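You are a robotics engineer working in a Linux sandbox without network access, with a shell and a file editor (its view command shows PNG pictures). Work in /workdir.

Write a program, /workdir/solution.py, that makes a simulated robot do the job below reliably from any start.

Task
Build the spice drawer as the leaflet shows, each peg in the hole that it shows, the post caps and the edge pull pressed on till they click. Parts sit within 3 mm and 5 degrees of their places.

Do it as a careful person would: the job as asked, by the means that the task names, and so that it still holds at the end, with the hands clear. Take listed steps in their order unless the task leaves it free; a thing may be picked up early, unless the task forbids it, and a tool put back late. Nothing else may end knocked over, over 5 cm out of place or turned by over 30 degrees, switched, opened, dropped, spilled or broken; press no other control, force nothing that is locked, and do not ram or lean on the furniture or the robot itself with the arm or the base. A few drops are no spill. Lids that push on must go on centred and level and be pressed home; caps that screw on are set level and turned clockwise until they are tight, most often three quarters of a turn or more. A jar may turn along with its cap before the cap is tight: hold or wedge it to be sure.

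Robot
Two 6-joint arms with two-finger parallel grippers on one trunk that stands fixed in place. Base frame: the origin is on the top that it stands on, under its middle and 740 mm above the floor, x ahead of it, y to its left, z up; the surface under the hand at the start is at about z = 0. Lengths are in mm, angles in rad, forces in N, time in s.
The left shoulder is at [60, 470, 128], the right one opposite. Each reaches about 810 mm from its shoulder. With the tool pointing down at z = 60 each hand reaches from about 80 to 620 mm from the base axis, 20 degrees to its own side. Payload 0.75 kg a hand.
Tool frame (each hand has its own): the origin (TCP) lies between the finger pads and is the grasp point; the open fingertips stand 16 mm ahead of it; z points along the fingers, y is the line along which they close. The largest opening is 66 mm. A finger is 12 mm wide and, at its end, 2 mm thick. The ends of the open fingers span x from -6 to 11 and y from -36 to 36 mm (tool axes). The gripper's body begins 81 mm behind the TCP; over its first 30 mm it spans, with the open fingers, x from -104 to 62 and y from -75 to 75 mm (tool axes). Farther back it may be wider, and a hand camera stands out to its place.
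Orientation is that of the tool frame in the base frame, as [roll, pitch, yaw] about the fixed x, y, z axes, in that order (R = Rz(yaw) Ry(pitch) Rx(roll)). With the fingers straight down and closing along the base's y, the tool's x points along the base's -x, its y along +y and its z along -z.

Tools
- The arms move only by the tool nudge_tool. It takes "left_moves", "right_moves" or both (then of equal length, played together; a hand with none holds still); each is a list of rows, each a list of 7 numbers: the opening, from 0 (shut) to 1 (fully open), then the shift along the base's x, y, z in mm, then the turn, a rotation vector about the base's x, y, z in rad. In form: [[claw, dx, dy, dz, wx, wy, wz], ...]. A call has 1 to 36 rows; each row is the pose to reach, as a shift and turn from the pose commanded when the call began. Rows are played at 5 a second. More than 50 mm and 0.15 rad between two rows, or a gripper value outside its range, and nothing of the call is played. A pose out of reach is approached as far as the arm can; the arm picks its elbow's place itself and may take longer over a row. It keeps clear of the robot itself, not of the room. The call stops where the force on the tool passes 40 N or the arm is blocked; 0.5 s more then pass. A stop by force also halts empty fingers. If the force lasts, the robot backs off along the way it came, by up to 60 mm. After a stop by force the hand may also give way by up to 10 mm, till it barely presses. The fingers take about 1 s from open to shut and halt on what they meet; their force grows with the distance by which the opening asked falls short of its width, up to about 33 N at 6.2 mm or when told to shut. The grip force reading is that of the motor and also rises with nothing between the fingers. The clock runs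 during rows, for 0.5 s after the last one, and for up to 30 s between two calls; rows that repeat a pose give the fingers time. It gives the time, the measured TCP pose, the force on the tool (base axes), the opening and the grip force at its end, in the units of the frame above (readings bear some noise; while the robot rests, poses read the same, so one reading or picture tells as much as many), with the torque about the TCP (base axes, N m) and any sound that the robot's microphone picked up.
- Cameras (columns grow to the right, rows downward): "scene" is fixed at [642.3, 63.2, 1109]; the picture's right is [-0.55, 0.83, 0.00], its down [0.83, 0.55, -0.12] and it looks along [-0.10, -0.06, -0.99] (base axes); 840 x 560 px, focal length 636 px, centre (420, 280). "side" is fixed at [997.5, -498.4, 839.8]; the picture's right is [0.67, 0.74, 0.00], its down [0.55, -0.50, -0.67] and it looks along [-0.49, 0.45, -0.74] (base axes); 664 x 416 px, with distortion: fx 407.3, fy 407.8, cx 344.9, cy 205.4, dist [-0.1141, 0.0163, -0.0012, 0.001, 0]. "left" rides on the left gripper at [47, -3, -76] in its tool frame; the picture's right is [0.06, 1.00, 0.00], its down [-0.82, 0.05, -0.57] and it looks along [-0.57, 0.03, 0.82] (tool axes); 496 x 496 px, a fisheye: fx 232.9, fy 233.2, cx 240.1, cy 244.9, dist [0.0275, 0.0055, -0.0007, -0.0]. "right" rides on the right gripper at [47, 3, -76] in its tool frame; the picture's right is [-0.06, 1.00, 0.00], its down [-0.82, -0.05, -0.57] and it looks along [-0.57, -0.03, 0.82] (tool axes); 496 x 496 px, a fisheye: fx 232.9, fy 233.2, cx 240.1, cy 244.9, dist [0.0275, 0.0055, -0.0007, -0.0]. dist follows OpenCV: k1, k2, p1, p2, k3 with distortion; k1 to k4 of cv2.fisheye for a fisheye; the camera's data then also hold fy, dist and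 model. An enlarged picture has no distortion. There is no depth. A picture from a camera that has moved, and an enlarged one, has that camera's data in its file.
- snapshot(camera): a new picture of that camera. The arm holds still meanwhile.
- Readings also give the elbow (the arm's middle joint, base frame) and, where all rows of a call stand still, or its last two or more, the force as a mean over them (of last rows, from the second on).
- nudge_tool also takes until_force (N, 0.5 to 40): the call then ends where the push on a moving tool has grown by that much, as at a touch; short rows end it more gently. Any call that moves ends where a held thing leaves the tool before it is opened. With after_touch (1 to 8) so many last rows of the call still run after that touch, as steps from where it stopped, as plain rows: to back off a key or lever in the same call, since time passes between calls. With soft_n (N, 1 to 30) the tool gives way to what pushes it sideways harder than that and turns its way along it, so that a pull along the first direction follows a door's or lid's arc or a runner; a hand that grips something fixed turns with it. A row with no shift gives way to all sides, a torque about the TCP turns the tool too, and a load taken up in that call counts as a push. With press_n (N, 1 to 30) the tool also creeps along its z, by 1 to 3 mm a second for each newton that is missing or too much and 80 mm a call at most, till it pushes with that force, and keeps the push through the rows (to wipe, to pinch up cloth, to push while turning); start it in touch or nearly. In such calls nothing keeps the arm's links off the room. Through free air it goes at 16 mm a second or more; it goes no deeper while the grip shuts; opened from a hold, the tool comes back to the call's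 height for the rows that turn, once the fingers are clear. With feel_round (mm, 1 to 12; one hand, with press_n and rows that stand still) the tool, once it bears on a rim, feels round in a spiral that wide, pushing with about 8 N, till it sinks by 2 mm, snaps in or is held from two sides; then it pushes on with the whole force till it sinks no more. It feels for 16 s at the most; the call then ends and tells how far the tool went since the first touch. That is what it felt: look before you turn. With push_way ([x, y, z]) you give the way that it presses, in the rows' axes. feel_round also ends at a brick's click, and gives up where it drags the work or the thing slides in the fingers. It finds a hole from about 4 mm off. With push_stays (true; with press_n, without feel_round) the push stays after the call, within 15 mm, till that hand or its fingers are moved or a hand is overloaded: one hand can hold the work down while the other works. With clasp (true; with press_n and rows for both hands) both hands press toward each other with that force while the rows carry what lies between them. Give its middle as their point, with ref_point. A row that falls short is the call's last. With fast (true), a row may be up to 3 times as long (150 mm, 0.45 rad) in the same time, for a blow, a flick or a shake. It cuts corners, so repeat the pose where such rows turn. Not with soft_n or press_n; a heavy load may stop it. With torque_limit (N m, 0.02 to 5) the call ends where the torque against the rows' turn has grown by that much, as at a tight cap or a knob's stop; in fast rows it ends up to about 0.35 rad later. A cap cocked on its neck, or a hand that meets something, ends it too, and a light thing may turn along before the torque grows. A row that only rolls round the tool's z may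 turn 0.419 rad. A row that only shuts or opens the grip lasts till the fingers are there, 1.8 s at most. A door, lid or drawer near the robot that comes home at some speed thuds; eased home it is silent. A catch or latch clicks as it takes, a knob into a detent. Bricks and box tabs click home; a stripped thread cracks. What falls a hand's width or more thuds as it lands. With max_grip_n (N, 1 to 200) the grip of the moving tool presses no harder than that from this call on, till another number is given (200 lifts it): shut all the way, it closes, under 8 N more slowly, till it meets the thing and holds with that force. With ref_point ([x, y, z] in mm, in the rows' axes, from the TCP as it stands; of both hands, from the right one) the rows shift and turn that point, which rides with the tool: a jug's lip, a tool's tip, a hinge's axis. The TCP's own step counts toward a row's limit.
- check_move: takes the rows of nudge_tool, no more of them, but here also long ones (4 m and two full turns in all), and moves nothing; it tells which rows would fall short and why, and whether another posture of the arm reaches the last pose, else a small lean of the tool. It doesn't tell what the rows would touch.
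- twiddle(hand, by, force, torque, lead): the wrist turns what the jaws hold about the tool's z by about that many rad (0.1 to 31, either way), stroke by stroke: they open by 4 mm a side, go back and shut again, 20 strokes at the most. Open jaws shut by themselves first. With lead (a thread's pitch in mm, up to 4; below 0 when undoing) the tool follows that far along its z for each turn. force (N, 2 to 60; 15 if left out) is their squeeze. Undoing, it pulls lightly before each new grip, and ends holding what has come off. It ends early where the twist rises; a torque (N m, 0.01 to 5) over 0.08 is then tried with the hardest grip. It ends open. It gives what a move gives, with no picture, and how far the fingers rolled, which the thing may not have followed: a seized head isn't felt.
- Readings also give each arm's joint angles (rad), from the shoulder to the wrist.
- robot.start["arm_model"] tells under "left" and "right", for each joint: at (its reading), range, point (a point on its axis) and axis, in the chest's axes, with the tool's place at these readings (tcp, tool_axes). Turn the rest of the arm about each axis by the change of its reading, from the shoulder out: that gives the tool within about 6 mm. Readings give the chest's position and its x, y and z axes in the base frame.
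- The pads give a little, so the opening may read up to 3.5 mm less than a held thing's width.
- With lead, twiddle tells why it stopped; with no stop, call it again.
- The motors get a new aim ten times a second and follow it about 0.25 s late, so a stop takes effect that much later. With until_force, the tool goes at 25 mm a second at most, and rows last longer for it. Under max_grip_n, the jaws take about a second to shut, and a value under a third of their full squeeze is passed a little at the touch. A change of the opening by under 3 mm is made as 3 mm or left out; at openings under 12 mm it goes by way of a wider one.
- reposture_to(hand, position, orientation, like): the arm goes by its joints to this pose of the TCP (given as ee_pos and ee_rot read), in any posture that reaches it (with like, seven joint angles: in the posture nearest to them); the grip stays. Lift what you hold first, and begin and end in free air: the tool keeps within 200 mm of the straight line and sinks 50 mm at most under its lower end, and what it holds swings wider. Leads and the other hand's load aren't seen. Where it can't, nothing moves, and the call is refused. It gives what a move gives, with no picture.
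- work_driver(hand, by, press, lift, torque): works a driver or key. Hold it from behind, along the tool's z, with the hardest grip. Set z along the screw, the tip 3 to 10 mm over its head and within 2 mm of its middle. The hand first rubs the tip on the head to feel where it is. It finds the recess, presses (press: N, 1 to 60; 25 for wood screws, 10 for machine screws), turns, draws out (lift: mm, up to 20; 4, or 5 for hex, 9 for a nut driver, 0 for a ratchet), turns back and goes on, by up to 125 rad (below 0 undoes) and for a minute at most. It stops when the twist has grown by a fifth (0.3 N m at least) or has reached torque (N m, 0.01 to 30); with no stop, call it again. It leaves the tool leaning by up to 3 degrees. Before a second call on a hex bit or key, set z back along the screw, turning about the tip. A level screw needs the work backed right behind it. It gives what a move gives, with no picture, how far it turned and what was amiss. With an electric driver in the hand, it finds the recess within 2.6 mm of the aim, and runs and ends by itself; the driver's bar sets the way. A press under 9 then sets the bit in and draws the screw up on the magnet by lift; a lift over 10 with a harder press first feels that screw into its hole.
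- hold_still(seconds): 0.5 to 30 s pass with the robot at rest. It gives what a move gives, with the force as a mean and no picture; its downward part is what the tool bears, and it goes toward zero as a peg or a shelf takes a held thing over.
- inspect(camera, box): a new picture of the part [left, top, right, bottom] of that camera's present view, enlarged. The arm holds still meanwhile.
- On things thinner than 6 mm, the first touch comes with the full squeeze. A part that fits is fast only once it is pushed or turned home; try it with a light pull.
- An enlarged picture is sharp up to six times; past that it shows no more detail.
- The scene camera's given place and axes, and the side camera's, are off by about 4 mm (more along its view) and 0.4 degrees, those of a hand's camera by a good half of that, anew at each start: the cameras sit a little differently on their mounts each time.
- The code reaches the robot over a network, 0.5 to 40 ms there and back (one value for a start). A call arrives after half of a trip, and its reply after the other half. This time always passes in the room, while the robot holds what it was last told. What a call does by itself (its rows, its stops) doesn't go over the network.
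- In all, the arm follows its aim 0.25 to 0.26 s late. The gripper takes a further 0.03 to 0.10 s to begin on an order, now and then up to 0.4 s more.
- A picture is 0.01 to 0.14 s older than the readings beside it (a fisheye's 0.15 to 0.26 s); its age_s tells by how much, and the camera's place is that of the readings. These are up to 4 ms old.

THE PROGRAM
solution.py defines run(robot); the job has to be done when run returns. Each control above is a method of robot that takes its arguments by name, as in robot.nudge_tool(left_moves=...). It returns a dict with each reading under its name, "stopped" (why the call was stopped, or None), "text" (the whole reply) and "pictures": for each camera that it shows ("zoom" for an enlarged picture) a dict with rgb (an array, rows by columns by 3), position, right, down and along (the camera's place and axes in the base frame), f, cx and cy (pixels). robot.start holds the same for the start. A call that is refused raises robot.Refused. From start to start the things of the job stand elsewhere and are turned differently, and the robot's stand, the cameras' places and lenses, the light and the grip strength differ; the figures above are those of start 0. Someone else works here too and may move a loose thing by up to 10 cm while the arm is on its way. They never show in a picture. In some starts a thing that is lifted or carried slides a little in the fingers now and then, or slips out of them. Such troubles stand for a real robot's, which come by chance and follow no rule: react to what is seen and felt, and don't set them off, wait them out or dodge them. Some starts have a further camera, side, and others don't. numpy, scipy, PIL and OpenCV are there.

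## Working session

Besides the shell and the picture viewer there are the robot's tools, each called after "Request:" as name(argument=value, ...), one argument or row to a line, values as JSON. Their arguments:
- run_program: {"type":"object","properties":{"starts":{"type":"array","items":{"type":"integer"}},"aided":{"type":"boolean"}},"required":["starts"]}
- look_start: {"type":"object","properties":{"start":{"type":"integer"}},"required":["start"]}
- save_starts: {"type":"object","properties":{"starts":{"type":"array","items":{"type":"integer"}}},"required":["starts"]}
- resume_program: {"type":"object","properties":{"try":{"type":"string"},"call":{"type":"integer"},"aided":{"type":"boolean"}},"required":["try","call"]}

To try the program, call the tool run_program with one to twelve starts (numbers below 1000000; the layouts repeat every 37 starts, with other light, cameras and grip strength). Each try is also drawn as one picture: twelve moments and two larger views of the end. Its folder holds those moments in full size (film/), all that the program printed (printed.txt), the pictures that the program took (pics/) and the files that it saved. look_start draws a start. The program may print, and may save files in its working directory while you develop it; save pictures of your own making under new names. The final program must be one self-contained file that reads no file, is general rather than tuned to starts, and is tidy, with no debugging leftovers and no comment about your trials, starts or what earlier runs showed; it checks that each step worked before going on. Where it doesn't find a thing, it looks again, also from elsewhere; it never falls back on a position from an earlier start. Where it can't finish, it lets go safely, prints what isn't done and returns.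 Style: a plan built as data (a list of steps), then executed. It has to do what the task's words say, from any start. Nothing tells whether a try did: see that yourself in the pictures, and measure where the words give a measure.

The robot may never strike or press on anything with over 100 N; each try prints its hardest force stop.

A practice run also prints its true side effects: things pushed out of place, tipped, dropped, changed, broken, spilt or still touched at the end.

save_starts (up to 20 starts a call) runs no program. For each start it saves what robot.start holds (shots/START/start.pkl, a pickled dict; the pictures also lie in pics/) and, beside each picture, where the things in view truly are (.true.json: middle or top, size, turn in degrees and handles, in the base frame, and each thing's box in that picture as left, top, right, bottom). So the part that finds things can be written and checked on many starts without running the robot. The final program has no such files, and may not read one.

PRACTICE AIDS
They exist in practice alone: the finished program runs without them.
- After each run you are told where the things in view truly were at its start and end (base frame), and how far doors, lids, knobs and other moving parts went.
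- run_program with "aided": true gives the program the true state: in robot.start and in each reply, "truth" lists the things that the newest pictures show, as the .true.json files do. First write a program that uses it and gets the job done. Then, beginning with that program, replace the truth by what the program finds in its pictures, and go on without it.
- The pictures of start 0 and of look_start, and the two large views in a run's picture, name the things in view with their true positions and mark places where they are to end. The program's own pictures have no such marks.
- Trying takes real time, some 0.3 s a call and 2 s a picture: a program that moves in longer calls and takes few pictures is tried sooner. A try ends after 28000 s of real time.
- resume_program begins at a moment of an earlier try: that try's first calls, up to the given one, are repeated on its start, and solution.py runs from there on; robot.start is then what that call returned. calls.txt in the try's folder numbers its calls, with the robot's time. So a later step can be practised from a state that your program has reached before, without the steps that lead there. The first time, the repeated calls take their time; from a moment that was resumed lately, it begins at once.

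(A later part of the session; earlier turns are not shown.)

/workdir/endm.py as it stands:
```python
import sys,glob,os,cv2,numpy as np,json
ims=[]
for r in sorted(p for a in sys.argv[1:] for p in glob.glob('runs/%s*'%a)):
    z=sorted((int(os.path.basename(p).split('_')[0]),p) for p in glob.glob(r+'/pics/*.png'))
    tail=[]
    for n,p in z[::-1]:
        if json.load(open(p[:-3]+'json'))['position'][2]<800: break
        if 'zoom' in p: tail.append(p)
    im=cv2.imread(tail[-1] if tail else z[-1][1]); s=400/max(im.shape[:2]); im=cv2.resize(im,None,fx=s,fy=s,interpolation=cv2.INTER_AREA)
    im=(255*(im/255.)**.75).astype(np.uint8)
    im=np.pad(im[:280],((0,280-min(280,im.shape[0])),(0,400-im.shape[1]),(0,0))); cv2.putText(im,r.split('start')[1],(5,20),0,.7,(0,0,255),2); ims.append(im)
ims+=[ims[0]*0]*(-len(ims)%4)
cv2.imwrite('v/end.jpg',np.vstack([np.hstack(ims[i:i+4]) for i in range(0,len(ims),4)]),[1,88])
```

Request:
run_program(
  starts=[1025,1026,1027,1028,1029,1030,1031,1032,1033,1034,1035,1036],
)

```text
start 1025: the program ran to its end; ended at 2638 s after 1664 calls; force stops 0; side effects: none; picture: runs/068_start1025/film.png
truly, at the start (base frame, mm): drawer bottom middle [538.0, -14.0, 11.0], turned 86.0 degrees; corner post middle [410.0, 194.0, 52.0], turned 90.0 degrees; corner post middle [410.0, 248.0, 52.0], turned 90.0 degrees; corner post middle [410.0, 302.0, 52.0], turned 90.0 degrees; corner post middle [410.0, 356.0, 52.0], turned 90.0 degrees; jar peg middle [429.0, 438.0, 34.0], turned -106.0 degrees; jar peg middle [480.0, 248.0, 41.0], turned 90.0 degrees; jar peg middle [480.0, 302.0, 41.0], turned 90.0 degrees; jar peg middle [289.0, 277.0, 34.0], turned 110.0 degrees; short divider middle [625.0, -410.0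, 36.0], turned 90.0 degrees; short divider middle [625.0, -260.0, 36.0], turned 90.0 degrees; long divider middle [572.0, -335.0, 36.0], turned 90.0 degrees; plain side panel middle [525.0, -335.0, 44.0], turned 90.0 degrees; ribbed side panel middle [477.0, -335.0, 44.0], turned 90.0 degrees; back panel middle [427.0, -335.0, 44.0], turned 90.0 degrees; oak front panel middle [372.0, -335.0, 44.0], turned 90.0 degrees
truly, at the end (base frame, mm): drawer bottom middle [505.0, -24.0, 11.0], turned 65.0 degrees; corner post middle [459.0, 137.0, 55.0], turned -115.0 degrees; corner post middle [353.0, -96.0, 55.0], turned -25.0 degrees; corner post middle [656.0, 47.0, 55.0], turned 154.0 degrees; corner post middle [550.0, -186.0, 55.0], turned 66.0 degrees; jar peg middle [577.0, -24.0, 44.0], turned -45.0 degrees; jar peg middle [471.0, 62.0, 44.0], turned 111.0 degrees; jar peg middle [497.0, 12.0, 44.0], turned 170.0 degrees; jar peg middle [565.0, 56.0, 44.0], turned 133.0 degrees; short divider middle [446.0, -68.0, 49.0], turned 66.0 degrees; short divider middle [509.0, -97.0, 49.0], turned 66.0 degrees; long divider middle [500.0, -26.0, 49.0], turned 155.0 degrees; plain side panel middle [557.0, 92.0, 57.0], turned 156.0 degrees; ribbed side panel middle [452.0, -138.0, 57.0], turned 155.0 degrees; back panel middle [408.0, 19.0, 57.0], turned 65.0 degrees; oak front panel middle [600.0, -69.0, 57.0], turned 65.0 degrees
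The spice drawer is built.

start 1026: the program ran to its end; ended at 126 s after 89 calls; force stops 0; side effects: none; picture: runs/068_start1026/film.png
truly, at the start (base frame, mm): drawer bottom middle [525.0, 48.0, 11.0], turned 87.0 degrees; corner post middle [410.0, 244.0, 52.0], turned 90.0 degrees; corner post middle [410.0, 298.0, 52.0], turned 90.0 degrees; corner post middle [410.0, 352.0, 52.0], turned 90.0 degrees; corner post middle [410.0, 406.0, 52.0], turned 90.0 degrees; jar peg middle [386.0, 502.0, 34.0], turned 24.0 degrees; jar peg middle [480.0, 298.0, 41.0], turned 90.0 degrees; jar peg middle [480.0, 352.0, 41.0], turned 90.0 degrees; jar peg middle [573.0, 475.0, 34.0], turned 61.0 degrees; short divider middle [625.0, -360.0, 36.0], turned 90.0 degrees; short divider middle [625.0, -210.0, 36.0], turned 90.0 degrees; long divider middle [572.0, -285.0, 36.0], turned 90.0 degrees; plain side panel middle [525.0, -285.0, 44.0], turned 90.0 degrees; ribbed side panel middle [478.0, -285.0, 44.0], turned 90.0 degrees; back panel middle [428.0, -285.0, 44.0], turned 90.0 degrees; oak front panel middle [267.0, -362.0, 35.0], turned 72.0 degrees
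truly, at the end (base frame, mm): drawer bottom middle [525.0, 48.0, 11.0], turned 87.0 degrees; corner post middle [410.0, 244.0, 52.0], turned 90.0 degrees; corner post middle [410.0, 298.0, 52.0], turned 90.0 degrees; corner post middle [410.0, 352.0, 52.0], turned 90.0 degrees; corner post middle [410.0, 406.0, 52.0], turned 90.0 degrees; jar peg middle [386.0, 502.0, 34.0], turned 24.0 degrees; jar peg middle [480.0, 298.0, 41.0], turned 90.0 degrees; jar peg middle [480.0, 352.0, 41.0], turned 90.0 degrees; jar peg middle [573.0, 475.0, 34.0], turned 61.0 degrees; short divider middle [625.0, -360.0, 36.0], turned 90.0 degrees; short divider middle [625.0, -210.0, 36.0], turned 90.0 degrees; long divider middle [572.0, -285.0, 36.0], turned 90.0 degrees; plain side panel middle [525.0, -285.0, 44.0], turned 90.0 degrees; ribbed side panel middle [478.0, -285.0, 44.0], turned 90.0 degrees; back panel middle [428.0, -285.0, 44.0], turned 90.0 degrees; oak front panel middle [267.0, -362.0, 35.0], turned 72.0 degrees
Stopped, as the leaflet wasn't found.
Not done: the whole drawer

start 1027: the program ran to its end; ended at 2645 s after 1683 calls; force stops 0; side effects: none; picture: runs/068_start1027/film.png
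truly, at the start (base frame, mm): drawer bottom middle [490.0, 1.0, 11.0], turned 87.0 degrees; corner post middle [400.0, 205.0, 52.0], turned 88.0 degrees; corner post middle [402.0, 259.0, 52.0], turned 88.0 degrees; corner post middle [404.0, 313.0, 52.0], turned 88.0 degrees; corner post middle [406.0, 367.0, 52.0], turned 88.0 degrees; jar peg middle [681.0, -31.0, 34.0], turned 38.0 degrees; jar peg middle [472.0, 256.0, 41.0], turned 88.0 degrees; jar peg middle [474.0, 310.0, 41.0], turned 88.0 degrees; jar peg middle [328.0, 270.0, 34.0], turned 168.0 degrees; short divider middle [625.0, -410.0, 36.0], turned 90.0 degrees; short divider middle [625.0, -260.0, 36.0], turned 90.0 degrees; long divider middle [572.0, -335.0, 36.0], turned 90.0 degrees; plain side panel middle [525.0, -335.0, 44.0], turned 90.0 degrees; ribbed side panel middle [477.0, -335.0, 44.0], turned 90.0 degrees; back panel middle [427.0, -335.0, 44.0], turned 90.0 degrees; oak front panel middle [284.0, -394.0, 35.0], turned -52.0 degrees
truly, at the end (base frame, mm): drawer bottom middle [478.0, -20.0, 11.0], turned 72.0 degrees; corner post middle [414.0, 135.0, 55.0], turned -108.0 degrees; corner post middle [336.0, -110.0, 55.0], turned -18.0 degrees; corner post middle [620.0, 69.0, 55.0], turned 161.0 degrees; corner post middle [542.0, -175.0, 55.0], turned 72.0 degrees; jar peg middle [550.0, -12.0, 44.0], turned 63.0 degrees; jar peg middle [435.0, 61.0, 44.0], turned 73.0 degrees; jar peg middle [466.0, 15.0, 44.0], turned -171.0 degrees; jar peg middle [529.0, 66.0, 44.0], turned 58.0 degrees; short divider middle [425.0, -71.0, 49.0], turned 72.0 degrees; short divider middle [492.0, -92.0, 49.0], turned 72.0 degrees; long divider middle [474.0, -22.0, 49.0], turned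 162.0 degrees; plain side panel middle [517.0, 102.0, 57.0], turned 162.0 degrees; ribbed side panel middle [439.0, -140.0, 57.0], turned 162.0 degrees; back panel middle [377.0, 11.0, 57.0], turned 72.0 degrees; oak front panel middle [578.0, -53.0, 57.0], turned 72.0 degrees
Trying again, as the oak front panel can't be made out for the hand-over.
The spice drawer is built.

start 1028: the program ran to its end; ended at 2506 s after 1644 calls; force stops 0; side effects: none; picture: runs/068_start1028/film.png
truly, at the start (base frame, mm): drawer bottom middle [478.0, -14.0, 11.0], turned 83.0 degrees; corner post middle [410.0, 194.0, 52.0], turned 90.0 degrees; corner post middle [410.0, 248.0, 52.0], turned 90.0 degrees; corner post middle [410.0, 302.0, 52.0], turned 90.0 degrees; corner post middle [410.0, 356.0, 52.0], turned 90.0 degrees; jar peg middle [196.0, 386.0, 34.0], turned -107.0 degrees; jar peg middle [480.0, 248.0, 41.0], turned 90.0 degrees; jar peg middle [480.0, 302.0, 41.0], turned 90.0 degrees; jar peg middle [683.0, 280.0, 34.0], turned -59.0 degrees; short divider middle [625.0, -410.0, 36.0], turned 90.0 degrees; short divider middle [625.0, -260.0, 36.0], turned 90.0 degrees; long divider middle [572.0, -335.0, 36.0], turned 90.0 degrees; plain side panel middle [525.0, -335.0, 44.0], turned 90.0 degrees; ribbed side panel middle [477.0, -335.0, 44.0], turned 90.0 degrees; back panel middle [427.0, -335.0, 44.0], turned 90.0 degrees; oak front panel middle [372.0, -335.0, 44.0], turned 90.0 degrees
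truly, at the end (base frame, mm): drawer bottom middle [469.0, -41.0, 11.0], turned 76.0 degrees; corner post middle [396.0, 109.0, 55.0], turned -104.0 degrees; corner post middle [333.0, -139.0, 55.0], turned -14.0 degrees; corner post middle [605.0, 56.0, 55.0], turned 164.0 degrees; corner post middle [542.0, -192.0, 55.0], turned 76.0 degrees; jar peg middle [541.0, -28.0, 44.0], turned -36.0 degrees; jar peg middle [421.0, 37.0, 44.0], turned 76.0 degrees; jar peg middle [455.0, -6.0, 44.0], turned -60.0 degrees; jar peg middle [515.0, 49.0, 44.0], turned -148.0 degrees; short divider middle [419.0, -94.0, 49.0], turned 76.0 degrees; short divider middle [487.0, -112.0, 49.0], turned 76.0 degrees; long divider middle [465.0, -43.0, 49.0], turned 166.0 degrees; plain side panel middle [500.0, 83.0, 57.0], turned 166.0 degrees; ribbed side panel middle [438.0, -163.0, 57.0], turned 166.0 degrees; back panel middle [366.0, -16.0, 57.0], turned 76.0 degrees; oak front panel middle [571.0, -68.0, 57.0], turned 76.0 degrees
Trying again, as the cap isn't where it was.
The spice drawer is built.

start 1029: the program ran to its end; ended at 2606 s after 1663 calls; force stops 0; side effects: none; picture: runs/068_start1029/film.png
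truly, at the start (base frame, mm): drawer bottom middle [486.0, -59.0, 11.0], turned 88.0 degrees; corner post middle [408.0, 144.0, 52.0], turned 92.0 degrees; corner post middle [407.0, 198.0, 52.0], turned 92.0 degrees; corner post middle [405.0, 252.0, 52.0], turned 92.0 degrees; corner post middle [404.0, 306.0, 52.0], turned 92.0 degrees; jar peg middle [670.0, 17.0, 34.0], turned -133.0 degrees; jar peg middle [477.0, 200.0, 41.0], turned 91.0 degrees; jar peg middle [475.0, 254.0, 41.0], turned 91.0 degrees; jar peg middle [173.0, 161.0, 34.0], turned 58.0 degrees; short divider middle [625.0, -460.0, 36.0], turned 90.0 degrees; short divider middle [625.0, -310.0, 36.0], turned 90.0 degrees; long divider middle [572.0, -385.0, 36.0], turned 90.0 degrees; plain side panel middle [525.0, -385.0, 44.0], turned 90.0 degrees; ribbed side panel middle [477.0, -385.0, 44.0], turned 90.0 degrees; back panel middle [427.0, -385.0, 44.0], turned 90.0 degrees; oak front panel middle [372.0, -385.0, 44.0], turned 90.0 degrees
truly, at the end (base frame, mm): drawer bottom middle [464.0, -83.0, 11.0], turned 86.0 degrees; corner post middle [366.0, 53.0, 55.0], turned -94.0 degrees; corner post middle [346.0, -203.0, 55.0], turned -4.0 degrees; corner post middle [582.0, 36.0, 55.0], turned 174.0 degrees; corner post middle [562.0, -219.0, 55.0], turned 86.0 degrees; jar peg middle [532.0, -59.0, 44.0], turned -178.0 degrees; jar peg middle [403.0, -14.0, 44.0], turned 100.0 degrees; jar peg middle [444.0, -51.0, 44.0], turned -174.0 degrees; jar peg middle [493.0, 13.0, 44.0], turned -6.0 degrees; short divider middle [494.0, -150.0, 49.0], turned 86.0 degrees; short divider middle [424.0, -144.0, 49.0], turned 86.0 degrees; long divider middle [460.0, -86.0, 49.0], turned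 175.0 degrees; plain side panel middle [473.0, 44.0, 57.0], turned 176.0 degrees; ribbed side panel middle [454.0, -209.0, 57.0], turned 175.0 degrees; back panel middle [358.0, -76.0, 57.0], turned 86.0 degrees; oak front panel middle [569.0, -92.0, 57.0], turned 86.0 degrees
The spice drawer is built.

start 1030: the program ran to its end; ended at 2678 s after 1772 calls; force stops 0; side effects: none; picture: runs/068_start1030/film.png
truly, at the start (base frame, mm): drawer bottom middle [500.0, -70.0, 11.0], turned 90.0 degrees; corner post middle [410.0, 144.0, 52.0], turned 90.0 degrees; corner post middle [410.0, 198.0, 52.0], turned 90.0 degrees; corner post middle [410.0, 252.0, 52.0], turned 90.0 degrees; corner post middle [410.0, 306.0, 52.0], turned 90.0 degrees; jar peg middle [648.0, -99.0, 34.0], turned -65.0 degrees; jar peg middle [480.0, 198.0, 41.0], turned 90.0 degrees; jar peg middle [480.0, 252.0, 41.0], turned 90.0 degrees; jar peg middle [413.0, 374.0, 34.0], turned -120.0 degrees; short divider middle [625.0, -460.0, 36.0], turned 90.0 degrees; short divider middle [625.0, -310.0, 36.0], turned 90.0 degrees; long divider middle [572.0, -385.0, 36.0], turned 90.0 degrees; plain side panel middle [525.0, -385.0, 44.0], turned 90.0 degrees; ribbed side panel middle [477.0, -385.0, 44.0], turned 90.0 degrees; back panel middle [427.0, -385.0, 44.0], turned 90.0 degrees; oak front panel middle [372.0, -385.0, 44.0], turned 90.0 degrees
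truly, at the end (base frame, mm): drawer bottom middle [476.0, -58.0, 11.0], turned 77.0 degrees; corner post middle [400.0, 91.0, 55.0], turned -103.0 degrees; corner post middle [342.0, -159.0, 55.0], turned -13.0 degrees; corner post middle [611.0, 41.0, 55.0], turned 165.0 degrees; corner post middle [552.0, -208.0, 55.0], turned 77.0 degrees; jar peg middle [547.0, -44.0, 44.0], turned 6.0 degrees; jar peg middle [426.0, 19.0, 44.0], turned 91.0 degrees; jar peg middle [462.0, -24.0, 44.0], turned 167.0 degrees; jar peg middle [520.0, 32.0, 44.0], turned -14.0 degrees; short divider middle [495.0, -129.0, 49.0], turned 77.0 degrees; short divider middle [427.0, -113.0, 49.0], turned 77.0 degrees; long divider middle [472.0, -61.0, 49.0], turned 167.0 degrees; plain side panel middle [505.0, 66.0, 57.0], turned 167.0 degrees; ribbed side panel middle [447.0, -181.0, 57.0], turned 167.0 degrees; back panel middle [373.0, -35.0, 57.0], turned 77.0 degrees; oak front panel middle [578.0, -83.0, 57.0], turned 77.0 degrees
The spice drawer is built.

start 1031: the program ran to its end; ended at 2593 s after 1643 calls; force stops 0; side effects: none; picture: runs/068_start1031/film.png
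truly, at the start (base frame, mm): drawer bottom middle [500.0, -38.0, 11.0], turned 89.0 degrees; corner post middle [410.0, 194.0, 52.0], turned 90.0 degrees; corner post middle [410.0, 248.0, 52.0], turned 90.0 degrees; corner post middle [410.0, 302.0, 52.0], turned 90.0 degrees; corner post middle [410.0, 356.0, 52.0], turned 90.0 degrees; jar peg middle [328.0, 379.0, 34.0], turned 44.0 degrees; jar peg middle [480.0, 248.0, 41.0], turned 90.0 degrees; jar peg middle [480.0, 302.0, 41.0], turned 90.0 degrees; jar peg middle [521.0, 475.0, 34.0], turned 142.0 degrees; short divider middle [625.0, -410.0, 36.0], turned 90.0 degrees; short divider middle [625.0, -260.0, 36.0], turned 90.0 degrees; long divider middle [572.0, -335.0, 36.0], turned 90.0 degrees; plain side panel middle [525.0, -335.0, 44.0], turned 90.0 degrees; ribbed side panel middle [477.0, -335.0, 44.0], turned 90.0 degrees; back panel middle [427.0, -335.0, 44.0], turned 90.0 degrees; oak front panel middle [372.0, -335.0, 44.0], turned 90.0 degrees
truly, at the end (base frame, mm): drawer bottom middle [477.0, -16.0, 11.0], turned 70.0 degrees; corner post middle [418.0, 141.0, 55.0], turned -110.0 degrees; corner post middle [332.0, -101.0, 55.0], turned -20.0 degrees; corner post middle [621.0, 68.0, 55.0], turned 160.0 degrees; corner post middle [536.0, -173.0, 55.0], turned 70.0 degrees; jar peg middle [549.0, -10.0, 44.0], turned -71.0 degrees; jar peg middle [436.0, 67.0, 44.0], turned -110.0 degrees; jar peg middle [466.0, 20.0, 44.0], turned -50.0 degrees; jar peg middle [530.0, 69.0, 44.0], turned -171.0 degrees; short divider middle [488.0, -88.0, 49.0], turned 71.0 degrees; short divider middle [422.0, -65.0, 49.0], turned 71.0 degrees; long divider middle [472.0, -18.0, 49.0], turned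 160.0 degrees; plain side panel middle [519.0, 105.0, 57.0], turned 160.0 degrees; ribbed side panel middle [434.0, -134.0, 57.0], turned 160.0 degrees; back panel middle [377.0, 19.0, 57.0], turned 70.0 degrees; oak front panel middle [576.0, -52.0, 57.0], turned 71.0 degrees
The spice drawer is built.

start 1032: the program ran to its end; ended at 2620 s after 1688 calls; force stops 0; side effects: none; picture: runs/068_start1032/film.png
truly, at the start (base frame, mm): drawer bottom middle [480.0, -31.0, 11.0], turned 89.0 degrees; corner post middle [408.0, 192.0, 52.0], turned 90.0 degrees; corner post middle [408.0, 246.0, 52.0], turned 90.0 degrees; corner post middle [408.0, 300.0, 52.0], turned 90.0 degrees; corner post middle [408.0, 354.0, 52.0], turned 90.0 degrees; jar peg middle [642.0, 78.0, 34.0], turned -110.0 degrees; jar peg middle [478.0, 246.0, 41.0], turned 90.0 degrees; jar peg middle [478.0, 300.0, 41.0], turned 90.0 degrees; jar peg middle [274.0, 292.0, 34.0], turned 71.0 degrees; short divider middle [625.0, -410.0, 36.0], turned 90.0 degrees; short divider middle [625.0, -260.0, 36.0], turned 90.0 degrees; long divider middle [572.0, -335.0, 36.0], turned 90.0 degrees; plain side panel middle [525.0, -335.0, 44.0], turned 90.0 degrees; ribbed side panel middle [477.0, -335.0, 44.0], turned 90.0 degrees; back panel middle [427.0, -335.0, 44.0], turned 90.0 degrees; oak front panel middle [224.0, -394.0, 35.0], turned -64.0 degrees
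truly, at the end (base frame, mm): drawer bottom middle [461.0, -41.0, 11.0], turned 80.0 degrees; corner post middle [332.0, -148.0, 55.0], turned -10.0 degrees; corner post middle [377.0, 104.0, 55.0], turned -100.0 degrees; corner post middle [589.0, 66.0, 55.0], turned 169.0 degrees; corner post middle [545.0, -186.0, 55.0], turned 80.0 degrees; jar peg middle [531.0, -23.0, 44.0], turned -123.0 degrees; jar peg middle [407.0, 33.0, 44.0], turned 80.0 degrees; jar peg middle [444.0, -7.0, 44.0], turned -180.0 degrees; jar peg middle [500.0, 52.0, 44.0], turned 164.0 degrees; short divider middle [415.0, -98.0, 49.0], turned 80.0 degrees; short divider middle [483.0, -110.0, 49.0], turned 80.0 degrees; long divider middle [457.0, -43.0, 49.0], turned 170.0 degrees; plain side panel middle [483.0, 86.0, 57.0], turned 170.0 degrees; ribbed side panel middle [438.0, -164.0, 57.0], turned 170.0 degrees; back panel middle [356.0, -23.0, 57.0], turned 80.0 degrees; oak front panel middle [564.0, -60.0, 57.0], turned 80.0 degrees
The spice drawer is built.

start 1033: the program ran to its end; ended at 2516 s after 1641 calls; force stops 0; side effects: none; picture: runs/068_start1033/film.png
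truly, at the start (base frame, mm): drawer bottom middle [488.0, -78.0, 11.0], turned 93.0 degrees; corner post middle [410.0, 144.0, 52.0], turned 90.0 degrees; corner post middle [410.0, 198.0, 52.0], turned 90.0 degrees; corner post middle [410.0, 252.0, 52.0], turned 90.0 degrees; corner post middle [410.0, 306.0, 52.0], turned 90.0 degrees; jar peg middle [676.0, -19.0, 34.0], turned -57.0 degrees; jar peg middle [480.0, 198.0, 41.0], turned 90.0 degrees; jar peg middle [480.0, 252.0, 41.0], turned 90.0 degrees; jar peg middle [643.0, 69.0, 34.0], turned -109.0 degrees; short divider middle [625.0, -460.0, 36.0], turned 90.0 degrees; short divider middle [625.0, -310.0, 36.0], turned 90.0 degrees; long divider middle [572.0, -385.0, 36.0], turned 90.0 degrees; plain side panel middle [525.0, -385.0, 44.0], turned 90.0 degrees; ribbed side panel middle [477.0, -385.0, 44.0], turned 90.0 degrees; back panel middle [427.0, -385.0, 44.0], turned 90.0 degrees; oak front panel middle [372.0, -385.0, 44.0], turned 90.0 degrees
truly, at the end (base frame, mm): drawer bottom middle [466.0, -64.0, 11.0], turned 76.0 degrees; corner post middle [393.0, 87.0, 55.0], turned -104.0 degrees; corner post middle [329.0, -161.0, 55.0], turned -14.0 degrees; corner post middle [602.0, 33.0, 55.0], turned 164.0 degrees; corner post middle [538.0, -215.0, 55.0], turned 76.0 degrees; jar peg middle [537.0, -51.0, 44.0], turned -24.0 degrees; jar peg middle [417.0, 15.0, 44.0], turned 91.0 degrees; jar peg middle [452.0, -29.0, 44.0], turned 166.0 degrees; jar peg middle [511.0, 26.0, 44.0], turned -167.0 degrees; short divider middle [483.0, -134.0, 49.0], turned 76.0 degrees; short divider middle [415.0, -117.0, 49.0], turned 76.0 degrees; long divider middle [461.0, -66.0, 49.0],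 turned 166.0 degrees; plain side panel middle [497.0, 60.0, 57.0], turned 166.0 degrees; ribbed side panel middle [434.0, -186.0, 57.0], turned 165.0 degrees; back panel middle [363.0, -38.0, 57.0], turned 76.0 degrees; oak front panel middle [567.0, -91.0, 57.0], turned 76.0 degrees
The spice drawer is built.

start 1034: the program ran to its end; ended at 2670 s after 1661 calls; force stops 0; side effects: none; picture: runs/068_start1034/film.png
truly, at the start (base frame, mm): drawer bottom middle [491.0, 61.0, 11.0], turned 89.0 degrees; corner post middle [410.0, 294.0, 52.0], turned 90.0 degrees; corner post middle [410.0, 348.0, 52.0], turned 90.0 degrees; corner post middle [410.0, 402.0, 52.0], turned 90.0 degrees; corner post middle [410.0, 456.0, 52.0], turned 90.0 degrees; jar peg middle [530.0, 233.0, 34.0], turned -4.0 degrees; jar peg middle [480.0, 348.0, 41.0], turned 90.0 degrees; jar peg middle [480.0, 402.0, 41.0], turned 90.0 degrees; jar peg middle [686.0, 367.0, 34.0], turned 14.0 degrees; short divider middle [625.0, -310.0, 36.0], turned 90.0 degrees; short divider middle [625.0, -160.0, 36.0], turned 90.0 degrees; long divider middle [572.0, -235.0, 36.0], turned 90.0 degrees; plain side panel middle [525.0, -235.0, 44.0], turned 90.0 degrees; ribbed side panel middle [478.0, -235.0, 44.0], turned 90.0 degrees; back panel middle [428.0, -235.0, 44.0], turned 90.0 degrees; oak front panel middle [284.0, -280.0, 41.0], turned 30.0 degrees
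truly, at the end (base frame, mm): drawer bottom middle [466.0, 50.0, 11.0], turned 101.0 degrees; corner post middle [547.0, 197.0, 55.0], turned -169.0 degrees; corner post middle [335.0, 154.0, 55.0], turned -79.0 degrees; corner post middle [385.0, -97.0, 55.0], turned 11.0 degrees; corner post middle [597.0, -54.0, 55.0], turned 103.0 degrees; jar peg middle [525.0, 93.0, 44.0], turned 53.0 degrees; jar peg middle [389.0, 100.0, 44.0], turned -154.0 degrees; jar peg middle [439.0, 76.0, 44.0], turned -154.0 degrees; jar peg middle [468.0, 151.0, 44.0], turned -114.0 degrees; short divider middle [444.0, -20.0, 49.0], turned 101.0 degrees; short divider middle [513.0, -7.0, 49.0], turned 101.0 degrees; long divider middle [463.0, 47.0, 49.0], turned -168.0 degrees; plain side panel middle [440.0, 176.0, 57.0], turned -168.0 degrees; ribbed side panel middle [490.0, -74.0, 57.0], turned -169.0 degrees; back panel middle [362.0, 29.0, 57.0], turned 101.0 degrees; oak front panel middle [570.0, 72.0, 57.0], turned 101.0 degrees
Trying again, as a move of the left arm was cut short (stopped in row 7 (left hand): the held thing left the tool; the commanded pose is now the measured one).
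Trying again, as a move of the right arm was cut short (stopped in row 10 (right hand): the held thing left the tool; the commanded pose is now the measured one).
The spice drawer is built.

start 1035: the program ran to its end; ended at 1321 s after 763 calls; force stops 0; side effects: none; picture: runs/068_start1035/film.png
truly, at the start (base frame, mm): drawer bottom middle [496.0, -40.0, 11.0], turned 92.0 degrees; corner post middle [403.0, 191.0, 52.0], turned 91.0 degrees; corner post middle [402.0, 245.0, 52.0], turned 91.0 degrees; corner post middle [401.0, 299.0, 52.0], turned 91.0 degrees; corner post middle [400.0, 353.0, 52.0], turned 91.0 degrees; jar peg middle [413.0, 433.0, 34.0], turned -109.0 degrees; jar peg middle [472.0, 245.0, 41.0], turned 91.0 degrees; jar peg middle [471.0, 299.0, 41.0], turned 91.0 degrees; jar peg middle [664.0, 98.0, 34.0], turned 159.0 degrees; short divider middle [625.0, -410.0, 36.0], turned 90.0 degrees; short divider middle [625.0, -260.0, 36.0], turned 90.0 degrees; long divider middle [572.0, -335.0, 36.0], turned 90.0 degrees; plain side panel middle [525.0, -335.0, 44.0], turned 90.0 degrees; ribbed side panel middle [478.0, -335.0, 44.0], turned 90.0 degrees; back panel middle [428.0, -335.0, 44.0], turned 90.0 degrees; oak front panel middle [291.0, -389.0, 40.0], turned -127.0 degrees
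truly, at the end (base frame, mm): drawer bottom middle [465.0, -38.0, 11.0], turned 76.0 degrees; corner post middle [403.0, 191.0, 52.0], turned 91.0 degrees; corner post middle [402.0, 245.0, 52.0], turned 91.0 degrees; corner post middle [401.0, 299.0, 52.0], turned 91.0 degrees; corner post middle [400.0, 353.0, 52.0], turned 91.0 degrees; jar peg middle [510.0, 52.0, 44.0], turned 33.0 degrees; jar peg middle [450.0, -4.0, 44.0], turned -176.0 degrees; jar peg middle [416.0, 40.0, 44.0], turned -114.0 degrees; jar peg middle [525.0, 19.0, 31.0], turned 65.0 degrees; short divider middle [625.0, -410.0, 36.0], turned 90.0 degrees; short divider middle [625.0, -260.0, 36.0], turned 90.0 degrees; long divider middle [572.0, -335.0, 36.0], turned 90.0 degrees; plain side panel middle [525.0, -335.0, 44.0], turned 90.0 degrees; ribbed side panel middle [478.0, -335.0, 44.0], turned 90.0 degrees; back panel middle [429.0, -335.0, 44.0], turned 90.0 degrees; oak front panel middle [291.0, -389.0, 40.0], turned -127.0 degrees
Trying again, as the peg didn't stay in its place.
Trying again, as there is no way to get the peg to its place.
Trying again, as there is no way to get the peg to its place.
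Trying again, as there is no way to get the peg to its place.
Trying again, as there is no way to get the peg to its place.
Trying again, as there is no way to get the peg to its place.
Trying again, as there is no way to get the peg to its place.
Trying again, as there is no way to get the peg to its place.
Stopped, as there is no way to get the peg to its place.
Not done: the peg at (66, 30) on the drawer bottom; the post at (108, -128) on the drawer bottom; the post at (108, 128) on the drawer bottom; the post at (-108, -128) on the drawer bottom; the post at (-108, 128) on the drawer bottom; the drawer within reach; the ribbed side panel at (0, -128) on the drawer bottom; the plain side panel at (0, 128) on the drawer bottom; the oak front panel at (108, 0) on the drawer bottom; the back panel at (-108, 0) on the drawer bottom; the long divider at (-2, 0) on the drawer bottom; the short divider at (-35, -64) on the drawer bottom; the short divider at (35, -64) on the drawer bottom; the cap at (108, -128) on the drawer bottom; the cap at (108, 128) on the drawer bottom; the cap at (-108, -128) on the drawer bottom; the cap at (-108, 128) on the drawer bottom; the edge pull at (108, 0) on the drawer bottom; a last look

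start 1036: the program ran to its end; ended at 2483 s after 1617 calls; force stops 0; side effects: none; picture: runs/068_start1036/film.png
truly, at the start (base frame, mm): drawer bottom middle [489.0, -21.0, 11.0], turned 89.0 degrees; corner post middle [401.0, 197.0, 52.0], turned 91.0 degrees; corner post middle [401.0, 251.0, 52.0], turned 91.0 degrees; corner post middle [401.0, 305.0, 52.0], turned 91.0 degrees; corner post middle [400.0, 359.0, 52.0], turned 91.0 degrees; jar peg middle [304.0, 250.0, 34.0], turned 107.0 degrees; jar peg middle [471.0, 251.0, 41.0], turned 90.0 degrees; jar peg middle [471.0, 305.0, 41.0], turned 90.0 degrees; jar peg middle [619.0, 429.0, 34.0], turned -92.0 degrees; short divider middle [625.0, -410.0, 36.0], turned 90.0 degrees; short divider middle [625.0, -260.0, 36.0], turned 90.0 degrees; long divider middle [572.0, -335.0, 36.0], turned 90.0 degrees; plain side panel middle [525.0, -335.0, 44.0], turned 90.0 degrees; ribbed side panel middle [477.0, -335.0, 44.0], turned 90.0 degrees; back panel middle [427.0, -335.0, 44.0], turned 90.0 degrees; oak front panel middle [372.0, -335.0, 44.0], turned 90.0 degrees
truly, at the end (base frame, mm): drawer bottom middle [472.0, -46.0, 11.0], turned 74.0 degrees; corner post middle [404.0, 107.0, 55.0], turned -106.0 degrees; corner post middle [332.0, -139.0, 55.0], turned -16.0 degrees; corner post middle [611.0, 46.0, 55.0], turned 162.0 degrees; corner post middle [539.0, -200.0, 55.0], turned 74.0 degrees; jar peg middle [520.0, 42.0, 44.0], turned 120.0 degrees; jar peg middle [426.0, 34.0, 44.0], turned 89.0 degrees; jar peg middle [459.0, -11.0, 44.0], turned -62.0 degrees; jar peg middle [543.0, -36.0, 44.0], turned 165.0 degrees; short divider middle [419.0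, -98.0, 49.0], turned 74.0 degrees; short divider middle [487.0, -118.0, 49.0], turned 74.0 degrees; long divider middle [467.0, -48.0, 49.0], turned 164.0 degrees; plain side panel middle [507.0, 77.0, 57.0], turned 164.0 degrees; ribbed side panel middle [436.0, -167.0, 57.0], turned 164.0 degrees; back panel middle [369.0, -17.0, 57.0], turned 74.0 degrees; oak front panel middle [572.0, -77.0, 57.0], turned 74.0 degrees
The spice drawer is built.
```

```bash
cd /workdir && ./py endm.py 068 && ls runs/068_start1026 runs/068_start1026/pics | head -70; cat runs/068_start1026/calls.txt | head -30
```

```text
runs/068_start1026:
calls.txt
film
film.png
pics
printed.txt
solution.py

runs/068_start1026/pics:
000_left.json
000_left.png
000_right.json
000_right.png
000_scene.json
000_scene.png
000_side.json
000_side.png
007_scene.json
007_scene.png
008_zoom.json
008_zoom.png
009_scene.json
009_scene.png
010_zoom.json
010_zoom.png
011_zoom.json
011_zoom.png
012_scene.json
012_scene.png
013_zoom.json
013_zoom.png
014_zoom.json
014_zoom.png
015_zoom.json
015_zoom.png
016_scene.json
016_scene.png
017_zoom.json
017_zoom.png
018_zoom.json
018_zoom.png
019_zoom.json
019_zoom.png
020_zoom.json
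020_zoom.png
021_zoom.json
021_zoom.png
023_zoom.json
023_zoom.png
024_scene.json
024_scene.png
025_zoom.json
025_zoom.png
027_zoom.json
027_zoom.png
028_zoom.json
028_zoom.png
029_scene.json
029_scene.png
030_zoom.json
030_zoom.png
031_zoom.json
031_zoom.png
032_zoom.json
032_zoom.png
033_scene.json
033_scene.png
034_zoom.json
034_zoom.png
035_zoom.json
1 4.8 s nudge_tool
2 5.5 s reposture_to
3 12.0 s nudge_tool
4 12.7 s reposture_to
5 12.7 s snapshot
6 13.0 s inspect
7 13.0 s snapshot
8 15.1 s inspect
9 15.4 s inspect
10 15.7 s snapshot
11 18.0 s inspect
12 18.6 s inspect
13 19.1 s inspect
14 19.8 s snapshot
15 23.0 s inspect
16 23.6 s inspect
17 23.9 s inspect
18 24.8 s inspect
19 25.5 s inspect
20 25.8 s inspect
21 26.2 s snapshot
22 36.2 s inspect
23 36.5 s inspect
24 36.9 s inspect
25 37.1 s snapshot
26 37.5 s inspect
27 37.8 s inspect
28 38.0 s inspect
29 38.0 s snapshot
30 38.4 s inspect
```

View /workdir/v/end.jpg

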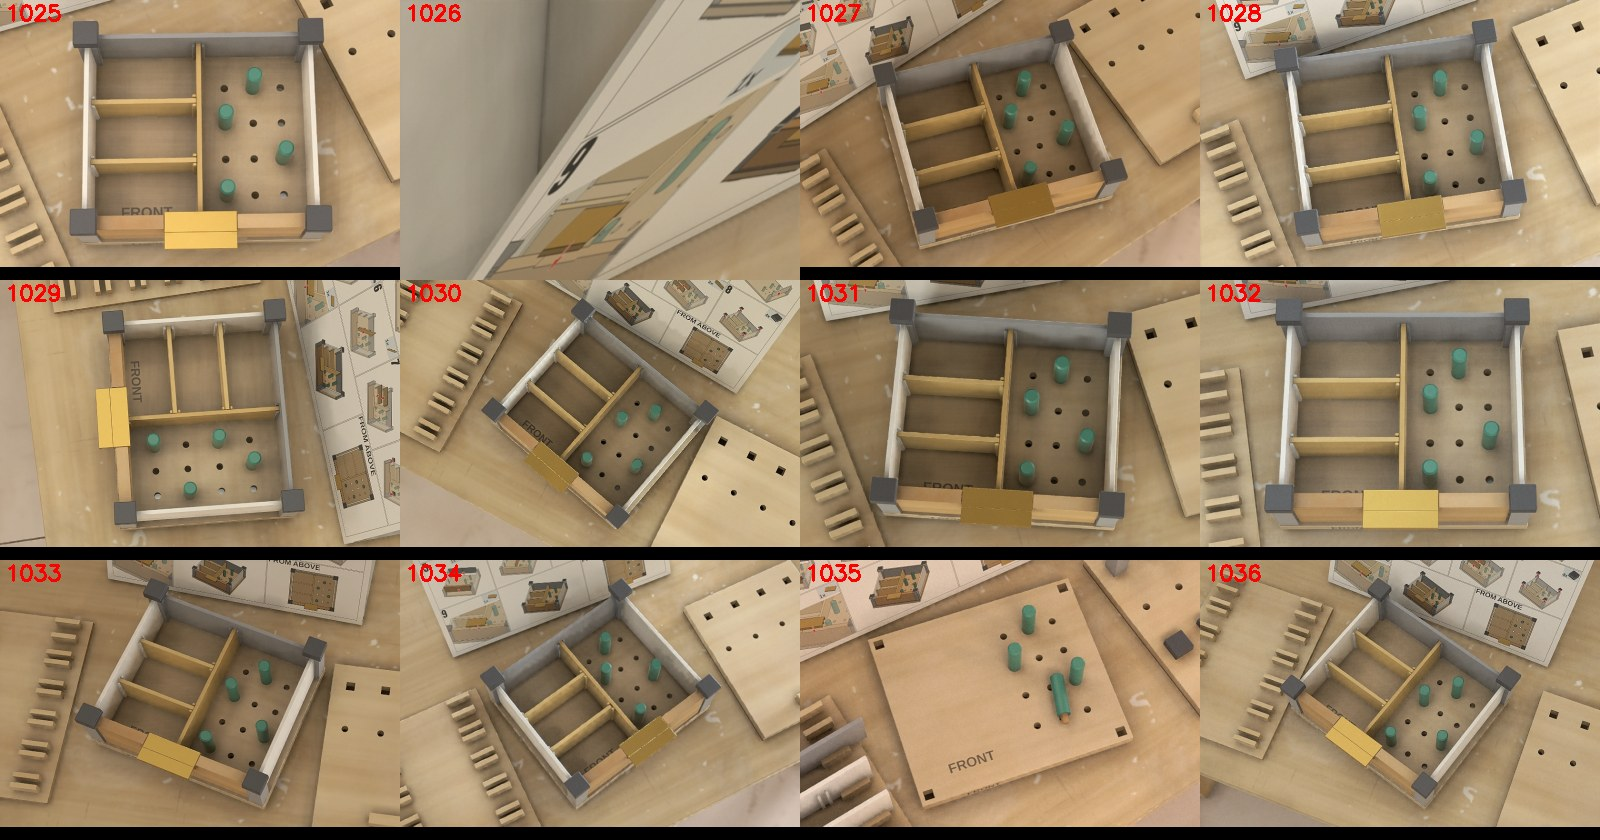

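```bash
cd /workdir && cat runs/068_start1026/calls.txt | sed -n 30,89p | tr '\n' ';'; echo; ls runs/068_start1026/pics/*.png | xargs -n1 basename | tr '\n' ' '; cat rp.py | head -60; cat sub.py; cat bd.sh
```

```text
30 38.4 s inspect;31 38.7 s inspect;32 43.2 s nudge_tool;33 43.2 s snapshot;34 43.3 s snapshot;35 47.5 s nudge_tool;36 47.5 s snapshot;37 52.3 s nudge_tool;38 52.4 s snapshot;39 56.5 s nudge_tool;40 56.5 s snapshot;41 62.1 s nudge_tool;42 62.1 s inspect;43 67.6 s nudge_tool;44 67.6 s snapshot;45 67.7 s snapshot;46 72.2 s nudge_tool;47 72.2 s snapshot;48 77.0 s nudge_tool;49 77.0 s snapshot;50 80.7 s nudge_tool;51 80.7 s snapshot;52 87.4 s nudge_tool;53 87.4 s inspect;54 87.8 s snapshot;55 87.8 s inspect;56 94.2 s nudge_tool;57 94.2 s snapshot;58 94.3 s inspect;59 94.3 s snapshot;60 94.3 s inspect;61 97.5 s nudge_tool;62 97.5 s snapshot;63 97.5 s inspect;64 97.6 s snapshot;65 97.6 s inspect;66 102.3 s nudge_tool;67 102.3 s snapshot;68 102.4 s inspect;69 102.4 s snapshot;70 102.5 s inspect;71 105.4 s nudge_tool;72 111.7 s nudge_tool;73 111.7 s snapshot;74 111.8 s inspect;75 111.8 s snapshot;76 111.8 s inspect;77 115.0 s nudge_tool;78 115.0 s snapshot;79 115.0 s inspect;80 115.1 s snapshot;81 115.1 s inspect;82 119.9 s nudge_tool;83 119.9 s snapshot;84 119.9 s inspect;85 120.0 s snapshot;86 120.0 s inspect;87 123.0 s nudge_tool;88 124.3 s nudge_tool;89 125.6 s nudge_tool;
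000_left.png 000_right.png 000_scene.png 000_side.png 007_scene.png 008_zoom.png 009_scene.png 010_zoom.png 011_zoom.png 012_scene.png 013_zoom.png 014_zoom.png 015_zoom.png 016_scene.png 017_zoom.png 018_zoom.png 019_zoom.png 020_zoom.png 021_zoom.png 023_zoom.png 024_scene.png 025_zoom.png 027_zoom.png 028_zoom.png 029_scene.png 030_zoom.png 031_zoom.png 032_zoom.png 033_scene.png 034_zoom.png 035_zoom.png 038_left.png 039_left.png 041_left.png 044_left.png 046_left.png 049_zoom.png 052_right.png 053_right.png 055_right.png 058_right.png 060_right.png 063_zoom.png 064_scene.png 065_zoom.png 068_scene.png 069_zoom.png 070_left.png 071_zoom.png 073_scene.png 074_zoom.png 075_left.png 076_zoom.png 078_scene.png 079_zoom.png 080_left.png 081_zoom.png 085_scene.png 086_zoom.png 087_right.png 088_zoom.png 090_scene.png 091_zoom.png 092_right.png 093_zoom.png 095_scene.png 096_zoom.png 097_right.png 098_zoom.png """offline replay of from_hand dumps"""
import os,sys,glob,hashlib,pickle,json
os.environ['DEVLOG']='/tmp/devlog.txt'; os.environ['DEVPIC']='/tmp/seen'
for _f in 'geo cam shapes fit find kinds plan arm cell survey carry work main devhooks'.split():
    exec(compile(open(f'/workdir/src/{_f}.py').read(),f'/workdir/src/{_f}.py','exec'))
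np.set_printoptions(precision=1, suppress=True, linewidth=200)
def pic_index(run):
    f=run+'/index.pkl'
    if not os.path.exists(f):
        pickle.dump({hashlib.md5(np.ascontiguousarray(cv2.imread(p)[...,::-1]).tobytes()).hexdigest():p for p in glob.glob(run+'/pics/*.png')},open(f,'wb'))
    return pickle.load(open(f,'rb'))
def case(run,n):
    run=glob.glob('/workdir/runs/%s*'%run)[0] if not os.path.isdir(run) else run
    cell,d=restore(None,'%s/seen/%03d.pkl'%(run,n)); ix=pic_index(run); views=[]
    for v in d['views']:
        w=View.__new__(View); w.camera=d.get('hand'); w.__dict__.update(v); w.rgb=np.ascontiguousarray(cv2.imread(ix[v['rgb']])[...,::-1]); views.append(w)
    T=cell.things
    cell.last_views=views
    return cell,list(zip(views[::2],views[1::2])),{T[i]:s for i,s in d['free'].items()},[T[i] for i in d['used']],globals().get(d.get('offsets'))
def cases(run): return sorted(int(os.path.basename(p)[:3]) for p in glob.glob('/workdir/runs/%s*/seen/*.pkl'%run))
def residuals(sight,body,view,reach=4):
    """edge points (body frame), outward-signed misses in mm, ok mask"""
    P,D=sight.outline(body,view,3); X,uv,n=sight.normals(body,view,P,D); pl,st=sight.steps(view,uv,n,reach)
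    G=np.stack([((view.project(X+0.05*e)-uv)*n).sum(1)/0.05 for e in np.eye(3)],1)@sight.in_camera(body,view)[:3,:3]
    return P,D,G,pl,st
def sub(f,a,b,n=1):
    f='/workdir/src/'+f+'.py'; s=open(f).read(); assert a in s,(f,a); open(f,'w').write(s.replace(a,b) if n==0 else s.replace(a,b,n))
def cut(f,a,b,new):
    f='/workdir/src/'+f+'.py'; s=open(f).read(); i=s.index(a); j=s.index(b,i) if b else len(s); open(f,'w').write(s[:i]+new+s[j:])
#!/bin/bash
# dev build: bd.sh RUNFILE [RESUME_PKL] [LAST]
cd /workdir; { cat src/{geo,cam,shapes,fit,find,kinds,plan,arm,cell,survey,carry,work,main,devhooks}.py; echo "RESUME='$2'; LAST=${3:-99}"; cat exp/$1.py; } > solution.py; python3 -m py_compile solution.py
```

View /workdir/runs/068_start1026/pics/007_scene.png

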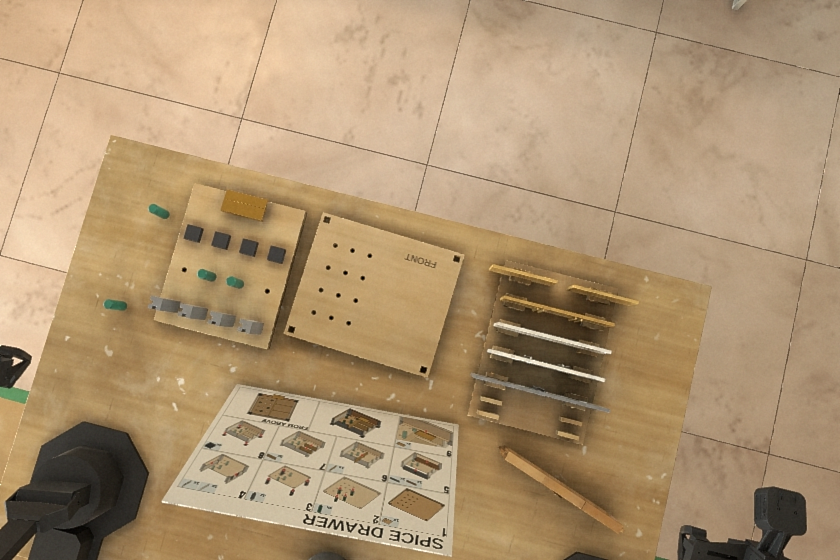

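```bash
cd /workdir && ./py -c "
import cv2,numpy as np
ims=[cv2.resize(cv2.imread('runs/068_start1026/pics/%s_zoom.png'%n),(750,500)) for n in ('010','011','065','069')]
cv2.imwrite('v/a.jpg',np.vstack([np.hstack(ims[:2]),np.hstack(ims[2:])]))"; cat runs/068_start1026/pics/065_zoom.json
```

```text
{"position": [459.7, -53.0, 1178.9], "right": [0.2459, -0.9693, 0.0], "down": [-0.9645, -0.2447, -0.0991], "along": [0.0961, 0.0244, -0.9951], "f": 3722.2, "cx": 1554.0, "cy": -455.0, "age_s": 0.025}
```

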